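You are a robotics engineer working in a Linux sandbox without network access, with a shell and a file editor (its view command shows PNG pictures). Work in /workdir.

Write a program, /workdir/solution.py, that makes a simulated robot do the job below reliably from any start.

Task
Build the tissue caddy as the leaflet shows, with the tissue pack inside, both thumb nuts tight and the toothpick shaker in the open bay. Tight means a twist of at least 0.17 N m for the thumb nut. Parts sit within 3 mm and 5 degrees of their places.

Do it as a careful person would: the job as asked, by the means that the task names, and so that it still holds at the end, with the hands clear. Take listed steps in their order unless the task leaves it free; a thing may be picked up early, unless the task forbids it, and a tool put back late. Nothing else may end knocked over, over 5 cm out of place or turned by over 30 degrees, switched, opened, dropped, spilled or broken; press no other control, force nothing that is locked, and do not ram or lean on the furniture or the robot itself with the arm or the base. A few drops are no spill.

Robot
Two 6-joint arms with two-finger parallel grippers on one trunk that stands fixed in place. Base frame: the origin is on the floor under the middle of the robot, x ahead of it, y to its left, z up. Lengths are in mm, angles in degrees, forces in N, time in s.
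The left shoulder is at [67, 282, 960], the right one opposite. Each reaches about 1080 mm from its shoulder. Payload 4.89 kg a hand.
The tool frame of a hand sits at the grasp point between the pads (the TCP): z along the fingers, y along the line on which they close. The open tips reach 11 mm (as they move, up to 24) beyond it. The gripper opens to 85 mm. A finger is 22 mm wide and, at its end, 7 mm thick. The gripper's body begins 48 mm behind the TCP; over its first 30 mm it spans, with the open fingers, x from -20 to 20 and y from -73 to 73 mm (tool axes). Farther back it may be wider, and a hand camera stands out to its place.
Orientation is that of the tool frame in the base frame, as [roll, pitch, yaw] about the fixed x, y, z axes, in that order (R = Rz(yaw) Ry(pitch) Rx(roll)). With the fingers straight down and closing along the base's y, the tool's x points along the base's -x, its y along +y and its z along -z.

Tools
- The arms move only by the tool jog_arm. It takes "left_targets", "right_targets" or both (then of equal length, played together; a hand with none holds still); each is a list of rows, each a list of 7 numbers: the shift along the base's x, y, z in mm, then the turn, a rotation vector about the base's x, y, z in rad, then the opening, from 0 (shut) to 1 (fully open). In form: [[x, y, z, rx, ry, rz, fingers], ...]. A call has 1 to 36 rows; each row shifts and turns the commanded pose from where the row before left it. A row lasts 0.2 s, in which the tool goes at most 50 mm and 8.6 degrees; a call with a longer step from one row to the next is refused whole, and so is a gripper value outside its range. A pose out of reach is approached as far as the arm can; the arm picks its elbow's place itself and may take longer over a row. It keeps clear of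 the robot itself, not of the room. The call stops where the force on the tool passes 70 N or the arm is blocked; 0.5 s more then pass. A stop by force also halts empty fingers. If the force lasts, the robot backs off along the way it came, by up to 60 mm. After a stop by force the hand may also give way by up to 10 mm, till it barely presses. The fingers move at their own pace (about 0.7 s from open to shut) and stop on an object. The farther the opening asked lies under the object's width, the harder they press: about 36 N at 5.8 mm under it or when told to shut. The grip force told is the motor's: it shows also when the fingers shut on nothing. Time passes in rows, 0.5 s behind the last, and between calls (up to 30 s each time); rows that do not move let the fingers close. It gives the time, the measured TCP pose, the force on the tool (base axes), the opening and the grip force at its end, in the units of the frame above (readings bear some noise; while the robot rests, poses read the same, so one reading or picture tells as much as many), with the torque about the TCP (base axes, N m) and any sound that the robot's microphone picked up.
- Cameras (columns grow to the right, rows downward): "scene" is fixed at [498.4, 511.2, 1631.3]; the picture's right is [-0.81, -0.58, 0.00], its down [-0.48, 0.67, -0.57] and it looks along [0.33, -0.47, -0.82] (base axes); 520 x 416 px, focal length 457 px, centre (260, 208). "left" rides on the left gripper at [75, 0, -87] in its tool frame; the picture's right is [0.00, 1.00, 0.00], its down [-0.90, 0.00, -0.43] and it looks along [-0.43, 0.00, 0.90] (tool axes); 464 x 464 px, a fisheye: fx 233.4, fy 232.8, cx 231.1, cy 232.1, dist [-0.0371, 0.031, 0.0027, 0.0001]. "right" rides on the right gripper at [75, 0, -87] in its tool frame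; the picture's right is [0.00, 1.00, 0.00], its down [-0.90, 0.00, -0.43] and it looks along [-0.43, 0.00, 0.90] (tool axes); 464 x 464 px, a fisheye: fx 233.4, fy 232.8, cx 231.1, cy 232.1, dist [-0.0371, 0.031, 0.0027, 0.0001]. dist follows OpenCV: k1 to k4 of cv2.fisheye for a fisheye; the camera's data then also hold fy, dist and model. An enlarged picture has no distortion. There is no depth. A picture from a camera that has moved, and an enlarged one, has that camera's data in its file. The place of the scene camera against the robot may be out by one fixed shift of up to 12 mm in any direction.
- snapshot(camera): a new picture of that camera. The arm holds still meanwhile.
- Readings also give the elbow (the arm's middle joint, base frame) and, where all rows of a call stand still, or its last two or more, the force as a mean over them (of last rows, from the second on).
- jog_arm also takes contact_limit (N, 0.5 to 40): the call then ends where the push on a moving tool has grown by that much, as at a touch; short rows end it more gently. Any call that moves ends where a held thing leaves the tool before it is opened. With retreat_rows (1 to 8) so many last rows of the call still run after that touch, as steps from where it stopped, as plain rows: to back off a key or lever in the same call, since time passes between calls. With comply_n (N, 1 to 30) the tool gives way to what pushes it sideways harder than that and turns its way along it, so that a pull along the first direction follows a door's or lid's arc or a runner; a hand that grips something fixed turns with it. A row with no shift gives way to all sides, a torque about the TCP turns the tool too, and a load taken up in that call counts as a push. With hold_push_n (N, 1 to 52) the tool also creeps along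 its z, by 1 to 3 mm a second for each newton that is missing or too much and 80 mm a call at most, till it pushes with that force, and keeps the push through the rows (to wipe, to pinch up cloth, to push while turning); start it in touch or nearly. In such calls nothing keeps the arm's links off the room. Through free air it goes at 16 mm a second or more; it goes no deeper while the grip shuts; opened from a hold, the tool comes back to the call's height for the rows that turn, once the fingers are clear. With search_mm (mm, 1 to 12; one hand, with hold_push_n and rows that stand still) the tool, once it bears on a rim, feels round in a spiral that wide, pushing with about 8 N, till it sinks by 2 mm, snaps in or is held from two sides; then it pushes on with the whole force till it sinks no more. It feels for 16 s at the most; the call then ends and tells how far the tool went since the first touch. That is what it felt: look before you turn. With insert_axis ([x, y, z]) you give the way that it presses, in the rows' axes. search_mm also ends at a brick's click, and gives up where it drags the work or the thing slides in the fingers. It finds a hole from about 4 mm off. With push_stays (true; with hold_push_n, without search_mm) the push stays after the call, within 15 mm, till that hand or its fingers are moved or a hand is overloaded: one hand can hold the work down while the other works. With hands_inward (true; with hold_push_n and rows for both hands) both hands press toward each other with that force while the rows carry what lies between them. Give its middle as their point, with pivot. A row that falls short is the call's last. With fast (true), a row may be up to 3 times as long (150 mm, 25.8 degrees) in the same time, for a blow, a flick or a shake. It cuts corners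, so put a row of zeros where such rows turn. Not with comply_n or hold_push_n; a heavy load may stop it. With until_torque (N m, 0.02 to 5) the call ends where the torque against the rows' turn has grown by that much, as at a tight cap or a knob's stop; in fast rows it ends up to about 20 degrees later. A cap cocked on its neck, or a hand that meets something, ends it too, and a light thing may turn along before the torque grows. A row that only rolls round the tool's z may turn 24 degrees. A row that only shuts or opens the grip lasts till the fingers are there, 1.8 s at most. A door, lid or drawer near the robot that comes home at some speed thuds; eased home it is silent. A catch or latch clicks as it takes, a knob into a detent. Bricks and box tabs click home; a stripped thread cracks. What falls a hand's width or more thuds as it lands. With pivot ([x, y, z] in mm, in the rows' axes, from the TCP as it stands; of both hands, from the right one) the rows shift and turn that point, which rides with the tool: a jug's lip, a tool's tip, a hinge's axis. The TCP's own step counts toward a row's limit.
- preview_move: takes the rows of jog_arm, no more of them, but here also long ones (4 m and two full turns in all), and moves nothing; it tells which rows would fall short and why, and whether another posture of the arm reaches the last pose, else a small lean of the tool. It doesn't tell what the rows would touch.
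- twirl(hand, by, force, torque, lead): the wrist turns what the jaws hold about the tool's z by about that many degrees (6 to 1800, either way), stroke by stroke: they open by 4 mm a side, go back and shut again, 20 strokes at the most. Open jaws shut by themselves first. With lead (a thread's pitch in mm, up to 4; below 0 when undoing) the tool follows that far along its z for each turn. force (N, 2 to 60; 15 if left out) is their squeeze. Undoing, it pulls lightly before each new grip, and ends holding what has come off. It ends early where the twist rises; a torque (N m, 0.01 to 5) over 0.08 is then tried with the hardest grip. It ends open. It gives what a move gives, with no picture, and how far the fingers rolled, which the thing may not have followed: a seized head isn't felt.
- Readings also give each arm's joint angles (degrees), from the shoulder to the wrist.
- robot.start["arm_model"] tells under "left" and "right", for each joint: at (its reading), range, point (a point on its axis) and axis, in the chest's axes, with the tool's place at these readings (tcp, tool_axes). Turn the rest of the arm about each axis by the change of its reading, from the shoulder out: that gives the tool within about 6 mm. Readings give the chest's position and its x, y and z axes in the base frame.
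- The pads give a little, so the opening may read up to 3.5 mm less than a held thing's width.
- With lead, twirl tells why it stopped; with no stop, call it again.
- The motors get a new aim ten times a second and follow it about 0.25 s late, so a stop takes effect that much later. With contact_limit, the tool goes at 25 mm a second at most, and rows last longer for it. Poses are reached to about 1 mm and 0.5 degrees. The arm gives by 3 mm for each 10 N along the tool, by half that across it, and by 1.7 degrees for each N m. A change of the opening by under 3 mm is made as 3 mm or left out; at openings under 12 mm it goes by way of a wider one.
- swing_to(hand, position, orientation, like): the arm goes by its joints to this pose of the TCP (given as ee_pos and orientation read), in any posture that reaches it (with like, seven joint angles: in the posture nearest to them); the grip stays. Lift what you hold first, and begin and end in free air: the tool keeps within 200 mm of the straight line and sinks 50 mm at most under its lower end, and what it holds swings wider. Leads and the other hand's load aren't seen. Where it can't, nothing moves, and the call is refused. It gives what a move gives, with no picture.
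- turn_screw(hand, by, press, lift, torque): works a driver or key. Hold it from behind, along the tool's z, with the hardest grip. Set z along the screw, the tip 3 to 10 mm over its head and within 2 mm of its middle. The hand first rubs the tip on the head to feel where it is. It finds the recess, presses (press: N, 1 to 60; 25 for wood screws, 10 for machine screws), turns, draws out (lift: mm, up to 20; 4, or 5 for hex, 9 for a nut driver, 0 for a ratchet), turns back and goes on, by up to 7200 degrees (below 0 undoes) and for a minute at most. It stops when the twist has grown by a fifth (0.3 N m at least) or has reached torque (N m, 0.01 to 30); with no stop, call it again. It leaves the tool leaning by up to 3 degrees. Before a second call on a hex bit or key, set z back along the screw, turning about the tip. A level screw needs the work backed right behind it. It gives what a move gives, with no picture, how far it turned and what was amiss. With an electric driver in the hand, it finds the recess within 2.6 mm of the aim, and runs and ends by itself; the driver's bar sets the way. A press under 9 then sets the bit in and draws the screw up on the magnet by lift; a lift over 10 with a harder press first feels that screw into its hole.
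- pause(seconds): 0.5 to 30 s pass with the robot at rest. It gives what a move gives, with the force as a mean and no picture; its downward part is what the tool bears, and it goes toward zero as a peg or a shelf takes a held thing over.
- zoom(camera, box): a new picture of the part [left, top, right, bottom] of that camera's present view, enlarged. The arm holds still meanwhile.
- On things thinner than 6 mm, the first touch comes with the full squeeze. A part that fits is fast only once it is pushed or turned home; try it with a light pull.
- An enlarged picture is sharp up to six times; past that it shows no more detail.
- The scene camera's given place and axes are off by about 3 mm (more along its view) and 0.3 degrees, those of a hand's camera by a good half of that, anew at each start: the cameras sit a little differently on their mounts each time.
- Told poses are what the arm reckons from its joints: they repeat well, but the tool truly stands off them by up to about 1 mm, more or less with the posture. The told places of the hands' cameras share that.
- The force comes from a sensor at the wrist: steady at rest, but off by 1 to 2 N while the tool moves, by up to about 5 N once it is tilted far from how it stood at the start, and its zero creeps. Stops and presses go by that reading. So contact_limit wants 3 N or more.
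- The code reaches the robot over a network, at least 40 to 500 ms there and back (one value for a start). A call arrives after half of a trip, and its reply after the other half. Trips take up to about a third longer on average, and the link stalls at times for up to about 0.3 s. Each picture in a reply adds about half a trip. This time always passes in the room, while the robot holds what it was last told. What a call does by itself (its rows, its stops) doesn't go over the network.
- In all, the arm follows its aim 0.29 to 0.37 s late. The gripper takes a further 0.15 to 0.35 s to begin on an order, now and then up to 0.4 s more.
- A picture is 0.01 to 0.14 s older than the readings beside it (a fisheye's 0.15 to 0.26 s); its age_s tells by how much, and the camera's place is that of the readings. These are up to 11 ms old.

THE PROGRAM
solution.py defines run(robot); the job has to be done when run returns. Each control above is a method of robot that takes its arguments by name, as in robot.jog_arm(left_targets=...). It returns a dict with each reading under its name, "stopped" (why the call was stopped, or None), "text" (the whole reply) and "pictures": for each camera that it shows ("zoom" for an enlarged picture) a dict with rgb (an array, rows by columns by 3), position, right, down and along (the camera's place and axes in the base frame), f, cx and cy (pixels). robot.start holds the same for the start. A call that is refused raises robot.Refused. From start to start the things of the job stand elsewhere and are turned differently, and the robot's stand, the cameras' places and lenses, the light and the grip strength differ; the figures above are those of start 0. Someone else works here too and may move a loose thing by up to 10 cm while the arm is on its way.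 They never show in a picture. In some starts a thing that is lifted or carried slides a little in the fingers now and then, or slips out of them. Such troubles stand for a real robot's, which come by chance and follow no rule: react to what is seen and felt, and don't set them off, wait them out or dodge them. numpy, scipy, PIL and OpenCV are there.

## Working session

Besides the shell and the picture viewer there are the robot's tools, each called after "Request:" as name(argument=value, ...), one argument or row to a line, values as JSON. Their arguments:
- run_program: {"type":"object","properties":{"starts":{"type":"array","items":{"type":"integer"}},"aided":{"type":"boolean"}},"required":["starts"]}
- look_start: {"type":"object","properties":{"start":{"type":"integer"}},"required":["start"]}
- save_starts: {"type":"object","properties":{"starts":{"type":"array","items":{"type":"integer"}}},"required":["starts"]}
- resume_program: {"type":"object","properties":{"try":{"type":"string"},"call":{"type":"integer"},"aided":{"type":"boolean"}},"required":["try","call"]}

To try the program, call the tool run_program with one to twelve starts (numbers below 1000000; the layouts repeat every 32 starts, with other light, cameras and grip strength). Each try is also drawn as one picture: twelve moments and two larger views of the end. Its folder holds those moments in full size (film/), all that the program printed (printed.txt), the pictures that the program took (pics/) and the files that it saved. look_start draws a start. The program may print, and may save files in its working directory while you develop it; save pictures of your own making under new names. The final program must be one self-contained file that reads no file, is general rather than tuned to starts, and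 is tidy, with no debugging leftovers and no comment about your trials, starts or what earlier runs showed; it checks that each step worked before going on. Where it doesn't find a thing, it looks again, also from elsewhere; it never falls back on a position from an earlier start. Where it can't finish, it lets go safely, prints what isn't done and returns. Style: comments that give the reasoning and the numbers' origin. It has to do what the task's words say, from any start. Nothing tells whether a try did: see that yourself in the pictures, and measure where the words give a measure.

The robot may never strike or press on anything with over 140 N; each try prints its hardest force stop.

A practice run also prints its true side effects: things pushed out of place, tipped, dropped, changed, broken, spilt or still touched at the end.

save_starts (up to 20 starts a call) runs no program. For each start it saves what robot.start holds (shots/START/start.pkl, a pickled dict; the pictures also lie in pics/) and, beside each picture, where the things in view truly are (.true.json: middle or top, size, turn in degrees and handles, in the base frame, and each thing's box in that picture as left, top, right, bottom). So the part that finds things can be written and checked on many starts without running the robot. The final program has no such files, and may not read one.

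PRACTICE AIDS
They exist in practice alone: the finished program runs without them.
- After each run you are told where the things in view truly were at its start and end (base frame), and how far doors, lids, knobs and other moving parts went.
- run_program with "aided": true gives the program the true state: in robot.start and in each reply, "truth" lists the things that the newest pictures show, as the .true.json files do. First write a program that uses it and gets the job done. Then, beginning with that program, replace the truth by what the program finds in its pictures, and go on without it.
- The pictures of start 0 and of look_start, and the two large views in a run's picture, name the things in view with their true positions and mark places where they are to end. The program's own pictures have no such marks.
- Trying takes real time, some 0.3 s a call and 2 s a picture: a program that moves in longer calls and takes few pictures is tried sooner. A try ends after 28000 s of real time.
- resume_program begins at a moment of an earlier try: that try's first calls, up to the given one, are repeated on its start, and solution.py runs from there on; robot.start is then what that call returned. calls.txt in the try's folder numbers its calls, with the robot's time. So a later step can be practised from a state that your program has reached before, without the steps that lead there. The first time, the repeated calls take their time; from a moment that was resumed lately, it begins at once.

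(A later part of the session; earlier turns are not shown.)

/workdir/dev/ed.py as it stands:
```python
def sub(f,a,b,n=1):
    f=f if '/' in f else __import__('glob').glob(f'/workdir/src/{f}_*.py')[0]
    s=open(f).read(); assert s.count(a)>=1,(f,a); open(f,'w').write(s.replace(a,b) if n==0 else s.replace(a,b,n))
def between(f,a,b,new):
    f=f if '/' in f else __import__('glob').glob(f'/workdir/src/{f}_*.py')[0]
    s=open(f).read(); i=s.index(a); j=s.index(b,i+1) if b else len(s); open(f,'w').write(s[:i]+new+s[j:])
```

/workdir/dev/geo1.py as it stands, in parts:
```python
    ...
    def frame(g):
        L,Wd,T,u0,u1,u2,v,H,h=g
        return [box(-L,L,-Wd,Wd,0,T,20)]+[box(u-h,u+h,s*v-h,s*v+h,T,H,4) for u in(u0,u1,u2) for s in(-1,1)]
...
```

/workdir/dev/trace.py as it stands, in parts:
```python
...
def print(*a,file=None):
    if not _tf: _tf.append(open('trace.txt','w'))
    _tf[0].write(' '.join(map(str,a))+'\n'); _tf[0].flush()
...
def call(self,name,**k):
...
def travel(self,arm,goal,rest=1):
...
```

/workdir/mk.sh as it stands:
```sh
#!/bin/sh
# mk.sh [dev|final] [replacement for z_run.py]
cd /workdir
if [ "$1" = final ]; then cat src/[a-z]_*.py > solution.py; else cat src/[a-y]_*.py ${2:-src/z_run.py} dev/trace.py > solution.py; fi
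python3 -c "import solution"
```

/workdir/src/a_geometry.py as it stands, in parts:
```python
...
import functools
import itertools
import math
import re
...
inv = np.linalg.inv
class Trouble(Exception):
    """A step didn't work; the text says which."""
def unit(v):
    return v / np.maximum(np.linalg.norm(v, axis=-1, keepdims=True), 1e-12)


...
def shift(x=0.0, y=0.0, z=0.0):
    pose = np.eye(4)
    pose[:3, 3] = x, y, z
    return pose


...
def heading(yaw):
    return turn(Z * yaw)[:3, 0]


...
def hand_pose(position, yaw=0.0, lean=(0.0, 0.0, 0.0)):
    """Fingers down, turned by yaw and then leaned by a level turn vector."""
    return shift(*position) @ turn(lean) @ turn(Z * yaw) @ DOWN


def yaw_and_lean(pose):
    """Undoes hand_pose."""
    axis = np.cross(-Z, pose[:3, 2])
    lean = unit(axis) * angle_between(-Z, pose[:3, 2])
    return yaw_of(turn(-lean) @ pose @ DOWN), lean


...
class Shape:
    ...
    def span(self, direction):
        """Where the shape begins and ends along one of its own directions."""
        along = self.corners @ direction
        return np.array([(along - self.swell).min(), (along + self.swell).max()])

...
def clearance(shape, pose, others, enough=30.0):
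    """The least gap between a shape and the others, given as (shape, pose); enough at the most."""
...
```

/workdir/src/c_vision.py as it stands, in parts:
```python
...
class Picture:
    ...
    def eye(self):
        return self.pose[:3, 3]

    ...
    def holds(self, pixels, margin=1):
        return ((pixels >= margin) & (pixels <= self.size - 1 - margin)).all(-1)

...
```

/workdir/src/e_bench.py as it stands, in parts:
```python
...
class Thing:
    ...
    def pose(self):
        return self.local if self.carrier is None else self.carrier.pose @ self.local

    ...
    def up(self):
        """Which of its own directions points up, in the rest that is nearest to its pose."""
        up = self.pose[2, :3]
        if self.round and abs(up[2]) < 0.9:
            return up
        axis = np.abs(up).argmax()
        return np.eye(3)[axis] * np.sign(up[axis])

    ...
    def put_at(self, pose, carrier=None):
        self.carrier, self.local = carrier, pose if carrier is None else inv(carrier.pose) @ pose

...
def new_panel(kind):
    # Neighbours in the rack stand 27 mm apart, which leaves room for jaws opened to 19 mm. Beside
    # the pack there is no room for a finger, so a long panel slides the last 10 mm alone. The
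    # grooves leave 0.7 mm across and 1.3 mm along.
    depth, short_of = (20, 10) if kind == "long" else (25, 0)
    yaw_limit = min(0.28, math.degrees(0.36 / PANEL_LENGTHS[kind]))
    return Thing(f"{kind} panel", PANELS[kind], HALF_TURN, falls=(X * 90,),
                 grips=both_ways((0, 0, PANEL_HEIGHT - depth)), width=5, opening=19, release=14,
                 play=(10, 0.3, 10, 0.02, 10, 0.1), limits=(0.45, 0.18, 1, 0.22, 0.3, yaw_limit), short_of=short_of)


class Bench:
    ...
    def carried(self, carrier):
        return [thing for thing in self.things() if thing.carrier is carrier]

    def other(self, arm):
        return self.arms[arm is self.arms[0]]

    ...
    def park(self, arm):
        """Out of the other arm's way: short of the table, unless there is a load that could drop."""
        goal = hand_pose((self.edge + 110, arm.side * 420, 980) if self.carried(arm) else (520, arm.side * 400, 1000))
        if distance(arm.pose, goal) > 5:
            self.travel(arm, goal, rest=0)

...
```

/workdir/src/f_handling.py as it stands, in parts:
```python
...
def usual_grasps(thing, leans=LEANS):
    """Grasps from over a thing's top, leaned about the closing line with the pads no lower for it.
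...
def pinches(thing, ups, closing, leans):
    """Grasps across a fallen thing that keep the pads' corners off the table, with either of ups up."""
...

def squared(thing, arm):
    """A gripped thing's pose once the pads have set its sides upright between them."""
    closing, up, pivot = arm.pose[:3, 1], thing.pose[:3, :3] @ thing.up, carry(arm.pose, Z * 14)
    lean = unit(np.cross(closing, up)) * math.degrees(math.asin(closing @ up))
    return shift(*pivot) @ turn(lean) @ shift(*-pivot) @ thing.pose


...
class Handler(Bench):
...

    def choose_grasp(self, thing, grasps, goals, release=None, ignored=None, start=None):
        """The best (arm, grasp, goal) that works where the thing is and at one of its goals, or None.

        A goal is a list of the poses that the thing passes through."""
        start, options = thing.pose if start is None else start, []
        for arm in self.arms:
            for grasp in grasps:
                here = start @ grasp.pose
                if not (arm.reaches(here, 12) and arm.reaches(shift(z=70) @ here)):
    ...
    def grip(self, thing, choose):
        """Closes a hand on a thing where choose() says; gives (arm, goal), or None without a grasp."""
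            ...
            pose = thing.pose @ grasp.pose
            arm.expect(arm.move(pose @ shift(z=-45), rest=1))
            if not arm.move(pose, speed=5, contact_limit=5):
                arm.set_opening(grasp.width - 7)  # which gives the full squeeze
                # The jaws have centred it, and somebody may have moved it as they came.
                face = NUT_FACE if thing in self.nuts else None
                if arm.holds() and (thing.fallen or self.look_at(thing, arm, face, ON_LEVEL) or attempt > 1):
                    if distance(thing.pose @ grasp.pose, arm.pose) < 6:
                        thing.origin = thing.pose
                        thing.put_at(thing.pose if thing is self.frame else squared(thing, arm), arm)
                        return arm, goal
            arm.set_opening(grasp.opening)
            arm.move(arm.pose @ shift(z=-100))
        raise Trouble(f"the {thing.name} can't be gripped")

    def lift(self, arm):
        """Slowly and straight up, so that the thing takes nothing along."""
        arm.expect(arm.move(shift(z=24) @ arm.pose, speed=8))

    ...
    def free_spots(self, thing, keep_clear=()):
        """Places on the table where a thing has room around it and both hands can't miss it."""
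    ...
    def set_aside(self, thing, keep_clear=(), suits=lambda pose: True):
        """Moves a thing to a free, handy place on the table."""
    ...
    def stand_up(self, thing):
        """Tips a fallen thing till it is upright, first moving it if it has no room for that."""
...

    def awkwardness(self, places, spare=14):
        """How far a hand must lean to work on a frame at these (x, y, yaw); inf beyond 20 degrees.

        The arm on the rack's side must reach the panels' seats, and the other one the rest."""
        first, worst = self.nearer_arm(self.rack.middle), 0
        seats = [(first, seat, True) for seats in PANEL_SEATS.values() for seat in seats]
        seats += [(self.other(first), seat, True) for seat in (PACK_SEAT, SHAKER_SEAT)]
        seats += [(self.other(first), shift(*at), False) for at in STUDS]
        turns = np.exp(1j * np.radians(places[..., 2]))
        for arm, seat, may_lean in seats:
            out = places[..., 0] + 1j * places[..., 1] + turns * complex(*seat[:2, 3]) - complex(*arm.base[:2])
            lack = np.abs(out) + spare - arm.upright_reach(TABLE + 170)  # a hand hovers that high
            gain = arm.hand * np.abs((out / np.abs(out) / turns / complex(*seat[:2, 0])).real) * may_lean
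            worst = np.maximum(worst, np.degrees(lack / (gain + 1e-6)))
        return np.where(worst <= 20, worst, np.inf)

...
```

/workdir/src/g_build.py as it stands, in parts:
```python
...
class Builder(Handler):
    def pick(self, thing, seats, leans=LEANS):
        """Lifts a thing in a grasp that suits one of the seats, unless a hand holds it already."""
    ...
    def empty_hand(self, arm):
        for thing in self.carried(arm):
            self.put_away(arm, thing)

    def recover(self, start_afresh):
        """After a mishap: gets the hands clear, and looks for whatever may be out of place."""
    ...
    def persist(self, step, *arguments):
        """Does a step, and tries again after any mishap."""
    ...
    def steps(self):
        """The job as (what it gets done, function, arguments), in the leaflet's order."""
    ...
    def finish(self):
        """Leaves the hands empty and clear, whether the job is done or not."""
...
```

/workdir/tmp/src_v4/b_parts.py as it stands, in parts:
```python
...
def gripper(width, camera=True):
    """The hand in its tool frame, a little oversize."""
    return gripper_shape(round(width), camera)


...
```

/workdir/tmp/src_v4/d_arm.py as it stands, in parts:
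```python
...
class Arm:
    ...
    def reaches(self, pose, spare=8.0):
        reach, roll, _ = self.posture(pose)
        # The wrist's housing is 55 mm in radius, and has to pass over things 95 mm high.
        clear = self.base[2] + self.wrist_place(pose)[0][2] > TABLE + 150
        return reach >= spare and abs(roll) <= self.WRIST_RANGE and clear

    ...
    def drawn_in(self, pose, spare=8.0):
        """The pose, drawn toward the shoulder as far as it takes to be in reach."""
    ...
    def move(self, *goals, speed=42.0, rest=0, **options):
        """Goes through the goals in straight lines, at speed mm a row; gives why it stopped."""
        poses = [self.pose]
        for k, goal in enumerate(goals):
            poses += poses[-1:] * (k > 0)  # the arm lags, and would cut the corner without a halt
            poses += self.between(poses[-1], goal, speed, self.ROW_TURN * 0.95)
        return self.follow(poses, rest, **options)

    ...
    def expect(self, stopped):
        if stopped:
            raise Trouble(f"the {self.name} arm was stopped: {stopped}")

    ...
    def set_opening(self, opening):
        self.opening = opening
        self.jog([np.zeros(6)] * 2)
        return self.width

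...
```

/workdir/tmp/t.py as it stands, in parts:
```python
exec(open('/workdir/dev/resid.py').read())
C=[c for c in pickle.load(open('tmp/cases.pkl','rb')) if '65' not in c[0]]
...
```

```bash
cd /workdir && cat src/g_build.py src/z_run.py; cat dev/trace.py dev/z_drop.py dev/sum.sh dev/ed.py
```

```text
# --------------------------------------------------------------------------------------------
# The leaflet's steps
# --------------------------------------------------------------------------------------------

# Where a part that misses its way in is tried next, along and across: one clearance to each side.
NEAR_MISSES = ((0, 0.8), (0, -0.8), (1.4, 0), (-1.4, 0))
NUT_RUN = 5.0  # a nut that the thread has just taken stands this high over the lid


def either_way(seat):
    return [seat, seat @ turn(Z * 180)]


def any_way(seat):
    return [seat @ turn(Z * yaw) for yaw in range(0, 360, 30)]


class Builder(Handler):

    def pick(self, thing, seats, leans=LEANS):
        """Lifts a thing in a grasp that suits one of the seats, unless a hand holds it already."""
        def choose(ignored=None):
            goals = [[self.frame.pose @ shift(z=thing.short_of) @ seat] for seat in seats]
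            return self.choose_grasp(thing, usual_grasps(thing, leans), goals, thing.release, ignored)

        for _ in range(4):
            if thing.carrier in self.arms:
                return thing.carrier
            self.stand_up(thing)
            if held := self.grip(thing, choose):
                arm, (goal,) = held
                thing.seat = min(seats, key=lambda seat: np.abs(self.frame.pose @ seat - goal)[:3, :3].sum())
                self.lift(arm)
                continue
            # Either something stands in the hand's way, or the thing needs a handier place.
            for other in (*self.nuts, self.shaker, self.pack):
                if other is not thing and other.carrier is None and (choice := choose(other)):
                    _, grasp, (goal,) = choice
                    self.set_aside(other, [(gripper(thing.opening), pose @ grasp.pose) for pose in (thing.pose, goal)])
                    break
            else:
                self.set_aside(thing)
        raise Trouble(f"no grasp of the {thing.name} suits its place")

    def watch(self, arm, thing):
        """A pose from which the other hand's camera sees a held thing and the frame from the side."""
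        watcher, target, options = self.other(arm), thing.pose[:3, 3], []
        for azimuth in watcher.side * np.arange(47.5, 174, 12.5):  # on its own side, away from the other arm
            for elevation in (32, 45, 56):
                pose = view_pose(target - Z * 15, azimuth, elevation, 320)
                if watcher.reaches(pose) and clearance(gripper(85), pose, [arm.solid()] + self.solids(), 50) > 40:
                    # The holder's camera looks along the thing, so this one should look across.
                    askew = abs(abs(wrap(2 * (azimuth - yaw_and_lean(arm.pose)[0]))) / 2 - 70)
                    cost = 100 * self.hidden_share(thing, pose, arm.solid()) + askew + elevation / 3
                    # A view that has led to a miss would lead to it again.
                    cost += 40 * sum(distance(pose, used) < 100 for used in thing.watched_from)
                    options.append((cost + distance(watcher.pose, pose) / 30, pose))
        if not options:
            raise Trouble(f"the {thing.name} can't be watched")
        thing.watched_from += (min(options, key=lambda option: option[0])[1],)
        return thing.watched_from[-1]

    def measure(self, arm, thing):
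        """Fits a held thing and the frame under it to a picture from each hand.

        Seen together in one picture, their relative pose is free of the arms' own errors."""
        near = carry(self.frame.pose, self.frame.shape.skin)
        near = np.r_[thing.points(), near[np.linalg.norm(near[:, :2] - thing.middle[:2], axis=1) < 125]]
        side = self.view(self.other(arm), self.watch(arm, thing), near)
        pictures, others = [self.photograph(arm, near), side], self.solids(thing, self.frame)
        self.park(self.other(arm))
        pads, slid = arm.pose @ shift(z=14), [shift(z=-slide) @ thing.pose for slide in (0, 6, 12)]
        part = best_fit(thing.shape, slid, thing.play, pictures, self.solids(thing), (14, 6, 3), pads)
        frame = Fit(self.frame.shape, self.frame.pose, (10, 10, 0.7, 0.1, 0.1, 5))
        fit_outlines([frame, part], pictures, others, (16, 8, 4, 2), shaky=[side], shake=(1.5, 1.5, 1.5, 0.1, 0.1, 0.1))
        if frame.share < 0.5 or part.share < 0.4:
            raise Trouble(f"the {thing.name} can't be made out over the frame")
        self.frame.seen_at(frame.pose)
        thing.put_at(self.frame.pose @ inv(frame.pose) @ part.pose, arm)

    def over_seat(self, thing, height, offset=(0, 0)):
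        """The hand's pose that holds a thing so high over its seat."""
        return self.frame.pose @ thing.seat @ shift(*offset, height) @ inv(thing.local)

    def feel_in(self, arm, thing, height):
        """Lines a thing up at a height over its seat and lowers it; gives how far it stops short."""
        way, offset, lacks = height - thing.short_of, (0, 0), []
        for _ in range(len(NEAR_MISSES) + 1):
            arm.expect(arm.move(self.over_seat(thing, height, offset), speed=15, rest=2))
            arm.settle(self.over_seat(thing, height, offset), thing.limits, thing.local[:3, 3])
            # It meets the studs' tips after 8 mm and the posts' tops after 25. A touch there has to
            # be gentle, or it would swing in the pads.
            lack = way - self.lower(arm, 32, pace=1.2)
            if way - lack > 30.5:
                lack -= self.lower(arm, lack + (0 if thing.short_of else 7))
            lacks.append(lack)
            if lack < 14 or 2 < abs(lack - lacks[0]) < 12:  # it is in, or has shifted in the pads
                break
            offset, thing.misses = NEAR_MISSES[thing.misses % len(NEAR_MISSES)], thing.misses + 1
        return lack

    def put_in(self, arm, thing):
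        """Measures a held thing over its seat, lowers it and lets go once it is down."""
        height = STUD_TIP + 8 - thing.seat[2, 3]
        hover = self.over_seat(thing, height + 14)  # it may have slid by that much
        if thing is self.lid:  # right over the frame, it would hide the frame from the camera
            across = unit((thing.middle - arm.pose[:3, 3]) @ arm.pose[:3, 1] * hover[:3, 1])
            hover = shift(*(70 * across)) @ hover
        self.park(self.other(arm))
        self.travel(arm, arm.drawn_in(hover), rest=2)
        self.measure(arm, thing)
        if not arm.reaches(self.over_seat(thing, height), 1):
            self.put_away(arm, thing)
            raise Trouble(f"the seat of the {thing.name} is out of reach")
        if abs(self.feel_in(arm, thing, height)) > 5:
            raise Trouble(f"the {thing.name} doesn't go home")
        # Had somebody moved the frame meanwhile, the thing would now stand beside its seat.
        before = self.frame.pose
        if thing is not self.lid and not (self.look_at(self.frame, arm, None, ON_LEVEL, (8, 4, 2))
                                          and distance(before, self.frame.pose) < 4):
            raise Trouble("the frame has moved")
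        self.frame.put_at(before)
        self.release(arm, thing, thing.release, self.frame)
        thing.put_at(self.frame.pose @ thing.seat, self.frame)
        if thing.short_of:
            self.press_home(arm, thing)
        arm.expect(arm.move(arm.drawn_in(shift(z=70) @ arm.pose), rest=2))
        if not self.look_at(thing, arm, thing.top, ON_LEVEL, (8, 4, 2)):
            raise Trouble(f"the {thing.name} isn't seen in its place")

    def press_home(self, arm, panel):
        """Presses on a panel with the shut fingertips; where they come to rest tells its height."""
        arm.set_opening(0)
        above = over_table(gripper(0), arm.pose) - FLOOR - PANEL_HEIGHT
        above -= self.lower(arm, above + 7, limit=6)
        arm.expect(arm.move(shift(z=20) @ arm.pose, speed=15))
        arm.set_opening(panel.opening)
        if abs(above) > 4:
            raise Trouble(f"the {panel.name} isn't down")

    def sits(self, thing, seats):
        """Whether a thing was last seen in one of its seats."""
        if thing.carrier in self.arms:
            return False
        for seat in seats:
            error = inv(self.frame.pose @ seat) @ thing.pose
            off = carry(error, thing.shape.middle) - thing.shape.middle
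            turned = angle_between(error[:3, 2], Z) if thing.round else np.linalg.norm(steps_of(error)[3:])
            if np.linalg.norm(off[:2]) < thing.slack and abs(off[2]) < thing.slack and turned < 5:
                thing.put_at(self.frame.pose @ seat, self.frame)
                return True
        return False

    def fit(self, thing, seats):
        if not self.sits(thing, seats):
            self.put_in(self.pick(thing, seats), thing)
        if not self.sits(thing, seats):
            raise Trouble(f"the {thing.name} doesn't sit in its place")
        if thing is self.lid:  # from now on it is seen as a part of the frame
            self.frame.shape, self.lid.local, self.lid.carrier = CLOSED_FRAME, None, None

    def start_nut(self, arm, nut):
        """Sets a nut on its stud and turns it till the thread has taken it."""
        # A right-hand thread wants a clockwise turn, so the wrist begins near its other end.
        hover = self.over_seat(nut, 28)
        yaw = yaw_and_lean(hover)[0] + arm.posture(hover)[1] + 140
        self.park(self.other(arm))
        self.travel(arm, hand_pose(hover[:3, 3], yaw), rest=2)
        seat = self.frame.pose @ nut.seat
        picture = self.photograph(arm, carry(seat, STUD.corners), 20)
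        guesses = [shift(i, j) @ seat for i in (-4, 0, 4) for j in (-4, 0, 4)]
        stud = best_fit(STUD, guesses, (5, 5, 0.1, 0.01, 0.01, 0.01), [picture], [(NUT, nut.pose)], (14, 6, 2))
        if stud.share < 0.5 or stud.count < 12:
            raise Trouble("the stud can't be made out")
        self.frame.put_at(shift(*(stud.pose - seat)[:2, 3]) @ self.frame.pose)
        goal = hand_pose((stud.pose + arm.pose - nut.pose)[:3, 3] + Z * 20, yaw)
        arm.expect(arm.move(goal, rest=2))
        arm.settle(goal, nut.limits, nut.local[:3, 3])
        free, held = arm.force[2], nut.local
        self.lower(arm, 17, limit=3, pace=2)
        # From here on it must not be lifted unless it proves loose: the caddy would come along.
        nut.put_at(self.frame.pose @ shift(z=NUT_RUN) @ nut.seat, self.frame)
        arm.expect(arm.jog([np.radians([0, 0, 0, 0, 0, -8])] * 34, hold_push_n=3))
        # On the thread, a short pull meets the weight of the caddy's corner, which is 4 N.
        arm.expect(arm.jog([np.r_[0, 0, 1.2, 0, 0, 0]] * 4 + [np.zeros(6)] * 4))
        if free - arm.force[2] < 1.8:
            nut.carrier, nut.local = arm, held
            raise Trouble("the thread doesn't take the thumb nut")
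        arm.expect(arm.jog([np.r_[0, 0, -3.6, 0, 0, 0], np.zeros(6)]))
        self.release(arm, nut, nut.opening, self.frame)

    def tighten(self, nut):
        """Runs a nut down its thread, 1 mm a turn, and twists it well past the task's 0.17 N m."""
        seat = self.frame.pose @ nut.seat
        arm = min(self.arms, key=lambda arm: (arm.posture(hand_pose(nut.middle))[0] < 8, distance(arm.pose, seat)))
        self.park(self.other(arm))
        arm.opening, yaw = nut.opening, arm.posture(hand_pose(nut.middle))[2]
        self.travel(arm, hand_pose(nut.middle + Z * 45, yaw), rest=2)
        left = np.clip(nut.pose[2, 3] - seat[2, 3], 0, NUT_RUN)
        if not (self.look_at(nut, arm, None, ON_LEVEL) and self.near_seat(nut)):
            raise Trouble("the thumb nut isn't seen on its stud")
        axis = nut.pose[:2, 3]
        for _ in range(7):
            # The pads cover the nut's whole rim, and stay 3 mm clear of the lid as it comes down.
            arm.set_opening(nut.release)
            arm.expect(arm.move(hand_pose((*axis, seat[2, 3] + max(left + 2.5, 3.5) + tip_reach(nut.width)), yaw),
                                speed=8, rest=1))
            reply = self.link.call("twirl", hand=arm.name, by=1500, lead=1.0, torque=0.23)
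            arm.opening, why, yaw = arm.width, reply["stopped"] or "", yaw_and_lean(arm.pose)[0]
            left = max(0, left - reply["fingers rolled"] / 360)
            nut.put_at(shift(z=left) @ seat, self.frame)
            slipped_at = re.search(r"about ([\d.]+) N m", why)
            if "torque asked for" in why or slipped_at and float(slipped_at[1]) >= 0.18:
                return self.release(arm, nut, nut.release, self.frame)
            if "nothing" in why:
                raise Trouble("the thumb nut came off its stud")
        raise Trouble("the thumb nut doesn't get tight")

    def fit_nut(self, nut, stud):
        seats = any_way(shift(*stud, RIM + LID_THICKNESS))
        if nut.carrier in self.arms or not self.near_seat(nut):
            self.start_nut(self.pick(nut, seats, leans=(0,)), nut)
        self.tighten(nut)

    def get_clear(self, arm):
        """Lets go of all but a thing that is safely held, and raises the hand."""
        for thing in self.carried(arm):
            if thing is self.frame or not arm.holds():
                thing.put_at(thing.pose)
        if not self.carried(arm) and arm.opening < arm.width - 1:
            arm.set_opening(arm.width + 9)
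        if arm.pose[2, 3] < TABLE + 190:
            arm.expect(arm.move(arm.drawn_in(shift(z=TABLE + 190 - arm.pose[2, 3]) @ arm.pose), speed=12))

    def empty_hand(self, arm):
        for thing in self.carried(arm):
            self.put_away(arm, thing)

    def recover(self, start_afresh):
        """After a mishap: gets the hands clear, and looks for whatever may be out of place."""
        for arm in self.arms:
            self.get_clear(arm)
        for thing in self.things():
            if thing.local is not None and thing.carrier not in self.arms and thing in {self.frame, *self.doubted}:
                self.find_again(thing)
        for arm in self.arms * start_afresh:
            self.empty_hand(arm)

    def persist(self, step, *arguments):
        """Does a step, and tries again after any mishap."""
        self.doubted.clear()
        for attempt in range(7):
            try:
                if attempt:
                    self.recover(start_afresh=attempt % 3 == 0)
                return step(*arguments)
            except Trouble as trouble:
                reason = trouble
        raise reason

    def steps(self):
        """The job as (what it gets done, function, arguments), in the leaflet's order."""
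        yield "finding the parts", self.survey
        yield "finding the panels", self.read_rack
        yield "bringing the frame within reach", self.bring_frame
        for arm in self.arms[::-1]:
            yield "measuring the frame", self.calibrate, arm
        for kind in ("cross", "pack", "long", "short"):
            if kind == "pack":
                yield "the tissue pack", self.fit, self.pack, either_way(PACK_SEAT)
            for panel, seat in zip([p for p in self.panels if p.name.startswith(kind)], PANEL_SEATS.get(kind, ())):
                yield f"the {kind} panels", self.fit, panel, either_way(seat)
        yield "the lid", self.fit, self.lid, either_way(LID_SEAT)
        for nut, stud in zip(self.nuts, STUDS):
            yield "the thumb nuts", self.fit_nut, nut, stud
        yield "the shaker", self.fit, self.shaker, any_way(SHAKER_SEAT)

    def finish(self):
        """Leaves the hands empty and clear, whether the job is done or not."""
        for arm in self.arms:
            for step in (self.get_clear, self.empty_hand, self.park):
                try:
                    step(arm)
                except Trouble as trouble:
                    print(f"Not done: clearing the {arm.name} hand, because {trouble}.")


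def run(robot):
    builder = Builder(robot)
    for name, step, *arguments in builder.steps():
        try:
            builder.persist(step, *arguments)
        except Trouble as trouble:
            print(f"Not done: {name} and all that follows it in the leaflet, because {trouble}.")
            break
    builder.finish()
import pickle, time, traceback
np.set_printoptions(precision=2, suppress=True, linewidth=190)
_tf=[]
def print(*a,file=None):
    if not _tf: _tf.append(open('trace.txt','w'))
    _tf[0].write(' '.join(map(str,a))+'\n'); _tf[0].flush()
def _ti(self,t): Exception.__init__(self,t); print('trying again:',t)
Trouble.__init__=_ti
PICS=[]; LINK=[None]; TRUTH={}
def sp(T): return "None" if T is None else f"({T[0,3]:.2f},{T[1,3]:.2f},{T[2,3]:.2f}) yaw {yaw_of(T):.2f} tilt {angle_between(T[:3,2],Z):.2f}"
def tnow(): return f"[{LINK[0].n} {LINK[0].state['t']:.0f}s]"
REPLIES=[]; REPLAY=[]
def dump(): pickle.dump(PICS,open('log.pkl','wb')); pickle.dump(REPLIES,open('replies.pkl','wb'))
def show(a,tag=''):
    L=a.link.state; h=a.name
    print(f"  {tnow()} {tag} {h}",L[h+'_ee_pos'],L[h+'_orientation'],'F',L[h+'_contact_force'],'T',L[h+'_torque'],'w',L[h+'_gripper_width'],L[h+'_gripper_force'])
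def note(r): return ' | '.join(l for l in r['text'].split('\n') if l.strip() and not l.startswith(('left_','right_','chest','t:','left joints','right joints')))
_call=Link.call
def call(self,name,**k):
    LINK[0]=self; self.n=getattr(self,'n',0)+1
    if REPLAY:
        nm,r=REPLAY.pop(0)
        if nm!=name: raise RuntimeError(f'replay out of step at {self.n}: {name} for {nm}')
        self.state.update(r)
        if not REPLAY: print('---- live ----')
    else: r=_call(self,name,**k)
    REPLIES.append((name,r))
    if name=='zoom' and r.get('truth') and JOB[0]: compare(r['truth'])
    if name!='zoom':
        t=note(r)
        if r.get('stopped') or name!='jog_arm' or 'sound' in t.lower() or 'short' in t.lower(): print('   ',tnow(),name,'>>',t.replace('the force on the tool changed by as much as was asked; the commanded pose now lies on the row\'s line, as far along as the tool got','TOUCH')[:330])
    return r
Link.call=call
NAMES={'caddy frame':'frame','slotted lid':'lid','toothpick shaker':'shaker','panel stand':'rack'}; SAID={}
def compare(truth):
    for t in truth:
        TRUTH[t['name'],tuple(t['centre'])]=t
        n=NAMES.get(t['name'],t['name']); c=np.array(t['centre']); mine=[x for x in JOB[0].things() if x.name==n and x.local is not None and n!='leaflet']
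        if not mine: continue
        x=min(mine,key=lambda x:np.linalg.norm(carry(x.pose,x.shape.middle)-c)); d=c-carry(x.pose,x.shape.middle)
        if n in('rack','frame'): d[2]=0
        if x.carrier is JOB[0].frame and np.linalg.norm(d)<7: continue
        dy=(t['yaw']-yaw_of(x.pose)+45)%90-45 if len(x.yaws)>1 else 0
        if (np.linalg.norm(d)>5 or abs(dy)>3 or abs(t.get('tilt',0)-angle_between(x.pose[:3,2],Z))>4) and (n,*c) not in SAID:
            SAID[(n,*c)]=1; print('      !! truth',n,c,'yaw',t['yaw'],'tilt',t.get('tilt'),'off',d,f'{dy:.0f}')
_ph=Arm.photograph
def ph(self,*a,**k):
    p=_ph(self,*a,**k); p.id=len(PICS)
    PICS.append(dict(rgb=p.rgb,f=p.f,centre=p.centre,told=p.told,pose=p.pose,white=self.white,hand=self.pose,w=self.width,arm=self.name,call=self.link.n,truth=self.link.state.get('truth'),
        things=[(t.name,t.pose) for t in JOB[0].things() if t.local is not None] if JOB[0] else []))
    return p
Arm.photograph=ph
key=lambda s:s.colour.replace(' ','')+f'{s.size:.0f}'+'c'*(len(s.pieces)>10)
JOB=[None]; QUIET=[0]
_fit=fit_outlines
def fit_outlines(fits,pictures,*a,**k):
    G=[f.pose for f in fits]; r=_fit(fits,pictures,*a,**k)
    if not QUIET[0]:
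        for f,g in zip(fits,G): print(f"      fit {f.shape.colour}{f.shape.size:.0f} p{[p.id for p in pictures]} {f.share:.2f} n{f.count} d",steps_of(inv(f.axes)@f.pose@inv(f.local)),steps_of(r) if k.get('shaky') and f is fits[0] else '')
        for p in pictures: PICS[p.id]['fits']=[(key(f.shape),f.pose) for f in fits]; PICS[p.id]['pose2']=p.pose
    return r
_loc=locate
def locate(shape,rests,pictures,*a,**k):
    QUIET[0]=1; F=_loc(shape,rests,pictures,*a,**k); QUIET[0]=0
    print(f"      locate {shape.colour}{shape.size:.0f} p{[p.id for p in pictures]}",[f"{f.pose[0,3]:.0f},{f.pose[1,3]:.0f},{f.pose[2,3]:.0f},{yaw_of(f.pose):.0f} s{f.score:.2f} {f.share:.2f}" for f in F[:3]]); return F
def wrapm(cls,name,post=None):
    if not hasattr(cls,name): return
    f=getattr(cls,name)
    def g(self,*a,**k):
        d=' '.join(getattr(x,'name','') or (f'{x:.1f}' if isinstance(x,(int,float)) else '') for x in a)
        if LINK[0] and not post: print(tnow(),name,d)
        r=f(self,*a,**k)
        if post: post(self,a,r,d)
        return r
    setattr(cls,name,g)
_best=best_fit
def best_fit(shape,guesses,loose,pictures,*a,**k):
    q=QUIET[0]; QUIET[0]=1; f=_best(shape,guesses,loose,pictures,*a,**k); QUIET[0]=q
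    if not q:
        print(f"      best {shape.colour}{shape.size:.0f} p{[p.id for p in pictures]} {f.share:.2f} n{f.count} d",steps_of(inv(f.axes)@f.pose@inv(guesses[len(guesses)//2 if len(guesses)>5 else 0])@f.axes))
        for p in pictures: PICS[p.id]['fits']=[(key(shape),f.pose)]
    return f
wrapm(Builder,'calibrate',lambda s,a,r,d:print('   mount',steps_of(a[0].mount),sp(s.frame.pose)))
wrapm(Builder,'put_in',lambda s,a,r,d:print('   MISFIT',a[1].name,steps_of(shift(*-a[1].shape.middle)@inv(s.frame.pose@a[1].seat)@a[1].pose@shift(*a[1].shape.middle))[[0,1,5]]))
_ex=Arm.jog
def jog(self,rows,**k):
    r=_ex(self,rows,**k)
    if len(rows)==8 and rows[0][2]==1.2: show(self,'PULL')
    return r
Arm.jog=jog
wrapm(Builder,'find_again',lambda s,a,r,d:print('   found',sp(a[0].pose)))
for n in 'survey read_rack calibrate find_again set_aside put_away bring_frame fit fit_nut recover tighten press_home stand_up'.split(): wrapm(Builder,n)
wrapm(Handler,'lower',lambda s,a,r,d:show(a[0],f'lower {d} -> {r:.1f}'))
wrapm(Arm,'set_opening',lambda s,a,r,d:show(s,f'opening {d}'))
wrapm(Arm,'settle',lambda s,a,r,d:print('  ',tnow(),'settled',steps_of(shift(*-a[2])@inv(a[0])@s.pose@shift(*a[2]))))
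wrapm(Builder,'measure',lambda s,a,r,d:a[1].carrier is a[0] and print('   in hand',steps_of(a[1].local@DOWN if a[1].local[0,0]<0 else a[1].local@turn(X*180)),'frame',sp(s.frame.pose)))
wrapm(Arm,'glide',lambda s,a,r,d:show(s,'glide'))
wrapm(Handler,'choose_grasp',lambda s,a,r,d:r and not QUIET[0] and print('   grasp',d,r[0].name,(a[0].pose@r[1].pose)[:3,3],yaw_and_lean(a[0].pose@r[1].pose),'goal',sp(r[2][-1])))
_init=Bench.__init__
def init(self,robot): _init(self,robot); JOB[0]=self; LINK[0]=self.link; self.link.n=0
Bench.__init__=init
_run=run
def run(robot):
    t0=time.process_time()
    if robot.start['t']>0:
        import glob
        old=pickle.load(open(glob.glob('/workdir/runs/'+open('/workdir/tmp/resume.txt').read().strip()+'*/replies.pkl')[0],'rb'))
        n=min(range(len(old)),key=lambda k:abs(old[k][1]['t']-robot.start['t']))
        REPLAY.extend(old[1:n+1])
        class R:
            start=old[0][1]
            def __getattr__(s,name,robot=robot): return getattr(robot,name)
        robot=R()
    REPLIES.append(('start',robot.start))
    try: _run(robot)
    except Exception: print(traceback.format_exc()[-700:])
    print('END',tnow(),len(PICS),'pictures, cpu',round(time.process_time()-t0)); dump()
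def quiet(cls,name,post):
    f=getattr(cls,name)
    def g(self,*a,**k):
        q=QUIET[0]; QUIET[0]=1
        try: r=f(self,*a,**k)
        finally: QUIET[0]=q
        if not q: post(self,a,r)
        return r
    setattr(cls,name,g)
quiet(Builder,'examine',lambda s,a,r:print('   examined',r,sp(a[0].pose),'p',len(PICS)-3))
quiet(Builder,'choose_tipping',lambda s,a,r:r and a[1] is a[0].local and print('   tipping',r[0].name,yaw_and_lean(a[0].pose@r[1].pose),'to',sp(r[2][-1])))
# injected slips: DROPS maps a thing's name to the travel calls' (count, share of rows)
DROPS={}
_tr=Bench.travel
def travel(self,arm,goal,rest=1):
    load=self.carried(arm); plan=load and DROPS.get(load[0].name)
    if plan and np.linalg.norm((goal-arm.pose)[:2,3])>60:
        share=plan.pop(0)
        if share is not None:
            oj=arm.jog
            def cut(rows,**k):
                del arm.jog
                n=max(1,int(len(rows)*share)); keep=arm.opening; op=min(85,arm.width+16)
                R=[[*map(float,r),(keep if i<max(0,n-2) else op)/85 if keep>0 or i>=max(0,n-2) else 0.0] for i,r in enumerate(rows[:n+2][:36])]
                arm.link.call('jog_arm',**{arm.name+'_targets':R}); arm.link.call('pause',seconds=1); arm.set_opening(keep)
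                print('INJECTED drop of',load[0].name,f'{share:.2f}',arm.pose[:3,3]); return 'the held thing left the tool'
            arm.jog=cut
    return _tr(self,arm,goal,rest)
Bench.travel=travel

def run(robot):
    builder = Builder(robot)
    rng=np.random.default_rng(int(robot.start['left_ee_pos'][0]*10))
    for name,n in WHAT.items(): DROPS[name]=[rng.uniform(.3,.95) if k else None for k in n]
    for name, step, *arguments in builder.steps():
        if SKIP and step==builder.fit and any(s in arguments[0].name for s in SKIP): continue
        try:
            builder.persist(step, *arguments)
        except Trouble as trouble:
            print(f"Not done: {name} and all that follows it in the leaflet, because {trouble}.")
            break
    builder.finish()
#!/bin/sh
# sum.sh batch
for d in /workdir/runs/$1_start*; do echo "== $(basename $d) $(grep END $d/trace.txt)"; grep "trying again\|Not done\|Error\|!! truth\|heard\|left the tool" $d/trace.txt | cut -c1-${2:-150} | head -${3:-14}; done
def sub(f,a,b,n=1):
    f=f if '/' in f else __import__('glob').glob(f'/workdir/src/{f}_*.py')[0]
    s=open(f).read(); assert s.count(a)>=1,(f,a); open(f,'w').write(s.replace(a,b) if n==0 else s.replace(a,b,n))
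def between(f,a,b,new):
    f=f if '/' in f else __import__('glob').glob(f'/workdir/src/{f}_*.py')[0]
    s=open(f).read(); i=s.index(a); j=s.index(b,i+1) if b else len(s); open(f,'w').write(s[:i]+new+s[j:])
```

```bash
cd /workdir && ls runs | cut -c1-3 | sort | uniq -c | tail -12 | tr '\n' ';'; echo; for d in runs/02[3-5]_*; do grep -H -B3 -A12 "left the tool" $d/trace.txt | grep -i "fit .*panel\|left the tool\|truth.*panel" | grep -A2 -i "panel" | cut -c1-170 | head -6; done | head -50
```

```text
      1 016;      1 017;      1 018;      1 019;     12 020;      4 021;      8 022;      6 023;      6 024;     12 025;      4 026;      1 027;
runs/025_start65/trace.txt-      !! truth cross panel [776. 215. 742.] yaw -6.0 tilt 90 off [-96.87  27.19 -36.75] 18
runs/025_start72/trace.txt-      !! truth cross panel [767. 453. 742.] yaw -1.0 tilt 90 off [  3.31  32.9  -99.07] -1
runs/025_start72/trace.txt:    [261 578s] jog_arm >> stopped in row 5 (left hand): the held thing left the tool; the commanded pose is now the measured one
runs/025_start72/trace.txt:trying again: the left arm was stopped: stopped in row 5 (left hand): the held thing left the tool; the commanded pose is now the measured one
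runs/025_start72/trace.txt-      !! truth cross panel [759. 404. 742.] yaw 49.0 tilt 90 off [  7.66   4.41 -28.84] -3
runs/025_start72/trace.txt:    [295 648s] jog_arm >> heard: thud | stopped in row 11 (left hand): the held thing left the tool; the commanded pose is now the measured one
runs/025_start72/trace.txt:trying again: the left arm was stopped: stopped in row 11 (left hand): the held thing left the tool; the commanded pose is now the measured one
```

```bash
cd /workdir && for d in runs/02[035]_*; do awk -v d=$(basename $d) '/^\[[0-9]+ [0-9]+s\] (fit|fit_nut|set_aside|bring_frame|put_away)/{last=$0} /trying again/{print d, last, "=>", substr($0,14,75)}' $d/trace.txt; done | cut -c1-170 | head -70
```

```text
023_start3 [11 27s] set_aside shaker  =>  the left arm was stopped: stopped in row 6 (left hand): the held thing lef
023_start3 [29 67s] set_aside shaker  =>  the shaker isn't where it was
025_start64 [104 222s] fit tissue pack  =>  the tissue pack isn't where it was
025_start64 [361 976s] set_aside thumb nut =>  no grasp of the thumb nut suits its place
025_start65 [72 160s] fit cross panel  =>  the cross panel doesn't go home
025_start65 [113 240s] fit cross panel  =>  the cross panel doesn't go home
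025_start65 [146 308s] fit cross panel  =>  the cross panel doesn't go home
025_start65 [189 397s] fit cross panel  =>  the left arm was stopped: stopped in row 13 (left hand): the held thing le
025_start65 [207 433s] set_aside cross panel =>  the cross panel doesn't go home
025_start65 [282 585s] fit cross panel  =>  the cross panel doesn't go home
025_start65 [333 687s] fit cross panel  =>  the cross panel doesn't go home
025_start67 [85 181s] fit cross panel  =>  the cross panel doesn't go home
025_start67 [319 767s] fit_nut thumb nut  =>  the right arm was stopped: stopped in row 12 (right hand): the held thing 
025_start68 [259 627s] fit lid  =>  the lid doesn't go home
025_start69 [63 136s] fit cross panel  =>  the cross panel doesn't go home
025_start69 [121 265s] fit tissue pack  =>  the right arm was stopped: stopped in row 5 (right hand): the held thing l
025_start69 [212 442s] fit short panel  =>  the short panel doesn't go home
025_start69 [289 606s] fit_nut thumb nut  =>  the right arm was stopped: stopped in row 4 (right hand): the held thing l
025_start71 [311 739s] fit_nut thumb nut  =>  the thumb nut isn't where it was
025_start72 [11 20s] set_aside shaker  =>  the right arm was stopped: stopped in row 11 (right hand): the held thing 
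025_start72 [142 307s] fit cross panel  =>  the cross panel doesn't go home
025_start72 [182 389s] fit cross panel  =>  the seat of the cross panel is out of reach
025_start72 [194 420s] fit cross panel  =>  the seat of the cross panel is out of reach
025_start72 [206 452s] put_away left cross panel =>  the left arm was stopped: stopped in row 7 (left hand): the held thing lef
025_start72 [220 483s] fit cross panel  =>  the left hand lost what it held
025_start72 [239 529s] set_aside cross panel =>  the left arm was stopped: stopped in row 5 (left hand): the held thing lef
025_start72 [272 602s] fit cross panel  =>  the left arm was stopped: stopped in row 11 (left hand): the held thing le
025_start73 [227 436s] fit lid  =>  the right arm was stopped: stopped in row 16 (right hand): the held thing 
025_start73 [279 537s] fit_nut thumb nut  =>  the thumb nut isn't where it was
```

```bash
cd /workdir && cp -r src tmp/src_v5 && cat > tmp/e.py <<'EOF'
import sys; sys.path.insert(0,'/workdir/dev')
from ed import *
sub('a','import itertools\n','')
sub('f','''    def choose_grasp(self, thing, grasps, goals, release=None, ignored=None, start=None):''','''    def choose_grasp(self, thing, grasps, goals, release=None, ignored=None, start=None, arms=None):''')
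sub('f','''        for arm in self.arms:
            for grasp in grasps:''','''        for arm in arms or self.arms:
            for grasp in grasps:''')
sub('f','''                        thing.origin = thing.pose
''','''                        thing.origin, thing.seat = thing.pose, None
''')
sub('f','''def squared(thing, arm):''','''def passing_grasps(panel):
    """Grasps by the edges of a flat panel that leave the middle of its top edge to the other hand."""
    return [dataclasses.replace(grasp, pose=shift(*aside) @ grasp.pose)
            for closing, aside in ((X, Z * -17), (Z, X * 52), (Z, X * -52)) if aside[0] < panel.shape.span(X)[1] > -aside[0]
            for grasp in pinches(panel, [panel.up], closing, (0,)) if grasp.pose[:3, 0] @ aside > 0]


def squared(thing, arm):''')
sub('f','''    def awkwardness(self''','''    def plan_passing(self, panel, goals):
        """Ways to hand a flat panel over: (giver, its grasp, the panel's pose, the taker's choice).

        The hands meet over a free place, each leaning by 45 degrees toward the other."""
        plans, spots = [], sorted(self.free_spots(panel), key=lambda spot: abs(spot[1]))[:40:4]
        for giver in self.arms:
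            top, face = unit(Z - Y * giver.side), unit(Z + Y * giver.side) * panel.up[1]
            turned = np.eye(4)
            turned[:3, :3] = np.column_stack([np.cross(face, top), face, top])
            for pinch in passing_grasps(panel):
                hand = [(gripper(pinch.opening), pinch.pose)]
                grasps = [grasp for grasp in usual_grasps(panel) if clearance(gripper(30), grasp.pose, hand) > 5]
                for meeting in (shift(*spot + Z * 200) @ turned for spot in spots):
                    if giver.reaches(meeting @ pinch.pose, 30) and (choice := self.choose_grasp(
                            panel, grasps, goals, panel.release, start=meeting, arms=[self.other(giver)])):
                        plans.append((giver, pinch, meeting, choice))
                        break
        return plans

    def hand_over(self, panel, goals):
        """Gets a flat panel into a grasp that suits one of its goals; gives (arm, goal) like grip.

        One hand can take it by its edges only, which is too weak a hold to turn it upright."""
        def choose(start):
            choices = (self.choose_grasp(panel, [pinch], [[meeting]], start=start, arms=[giver])
                       for giver, pinch, meeting, _ in plans)
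            return next(filter(None, choices), None)

        for _ in range(3):
            plans = self.plan_passing(panel, goals)
            if held := self.grip(panel, lambda: choose(panel.pose)):
                break
            self.set_aside(panel, suits=choose)
        else:
            raise Trouble(f"the {panel.name} can't be handed over")
        giver, (meeting,) = held
        taker, taker.grasp, goal = next(plan[3] for plan in plans if plan[2] is meeting)
        self.lift(giver)
        self.travel(giver, meeting @ inv(panel.local))
        pose, taker.opening = panel.pose @ taker.grasp.pose, 30
        self.travel(taker, pose @ shift(z=-70))
        if not taker.move(pose, speed=5, contact_limit=5):
            taker.set_opening(0)
            if taker.holds():
                panel.put_at(taker.pose @ inv(taker.grasp.pose), taker)
        holder, empty = panel.carrier, self.other(panel.carrier)
        empty.set_opening(empty.grasp.opening)
        empty.expect(empty.move(empty.pose @ shift(z=-90), speed=15))
        self.park(empty)
        self.travel(holder, hand_pose(holder.pose[:3, 3], yaw_and_lean(holder.pose)[0]))
        if holder is giver:
            raise Trouble(f"the {panel.name} wasn't taken over")
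        return taker, goal

    def awkwardness(self''')
between('g','# Where a part that misses','NUT_RUN','''# Where a part that misses its way in is tried next: one clearance along the tool's x and y.
NEAR_MISSES = ((1.3, 0), (0, 0.8), (0, -0.8), (-1.3, 0))
''')
between('g','''        def choose(ignored=None):''','''                arm, (goal,) = held''','''        def goals():
            return [[self.frame.pose @ shift(z=thing.short_of) @ seat] for seat in seats]

        def choose(ignored=None):
            return self.choose_grasp(thing, usual_grasps(thing, leans), goals(), thing.release, ignored)

        for _ in range(4):
            if thing.carrier in self.arms:
                return thing.carrier
            if thing in self.panels and thing.fallen:
                held = self.hand_over(thing, goals())
            else:
                self.stand_up(thing)
                held = self.grip(thing, choose)
            if held:
''')
sub('g','''shift(*offset, height) @ inv(thing.local)''','''shift(z=height) @ inv(thing.local) @ shift(*offset)''')
sub('g','''        for arm in self.arms * start_afresh:
            self.empty_hand(arm)
''','''        for arm in self.arms:
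            if start_afresh or any(thing.seat is None for thing in self.carried(arm)):
                self.empty_hand(arm)
''')
sub('e','limits=(0.45, 0.18','limits=(0.3, 0.18')
EOF
python3 tmp/e.py && cat > dev/z_flat.py <<'EOF'
def run(robot):
    builder = Builder(robot)
    rng=np.random.default_rng(int(robot.start['left_ee_pos'][0]*10))
    done=set()
    for name, step, *arguments in builder.steps():
        if step==builder.fit_nut or step==builder.fit and arguments[0] not in builder.panels: continue
        if step==builder.fit:
            p=arguments[0]
            if p.name in done: continue
            done.add(p.name)
            try:
                arm=builder.pick(p,arguments[1])
                spots=builder.free_spots(p)
                spot=spots[rng.integers(min(len(spots),60))]
                yaw=yaw_and_lean(arm.pose)[0]
                builder.travel(arm,arm.drawn_in(hand_pose(spot+Z*110,yaw,heading(yaw)*20)))
                arm.set_opening(40); arm.link.call('pause',seconds=1); print('INJECTED drop',p.name,spot)
                builder.recover(False)
            except Trouble as t: print('setup failed',t)
        try:
            builder.persist(step, *arguments)
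        except Trouble as trouble:
            print(f"Not done: {name} and all that follows it in the leaflet, because {trouble}.")
    builder.finish()
EOF
sed -i "s/press_home stand_up'/press_home stand_up hand_over'/" dev/trace.py; ./mk.sh dev dev/z_flat.py
```

```text
(no output)
```

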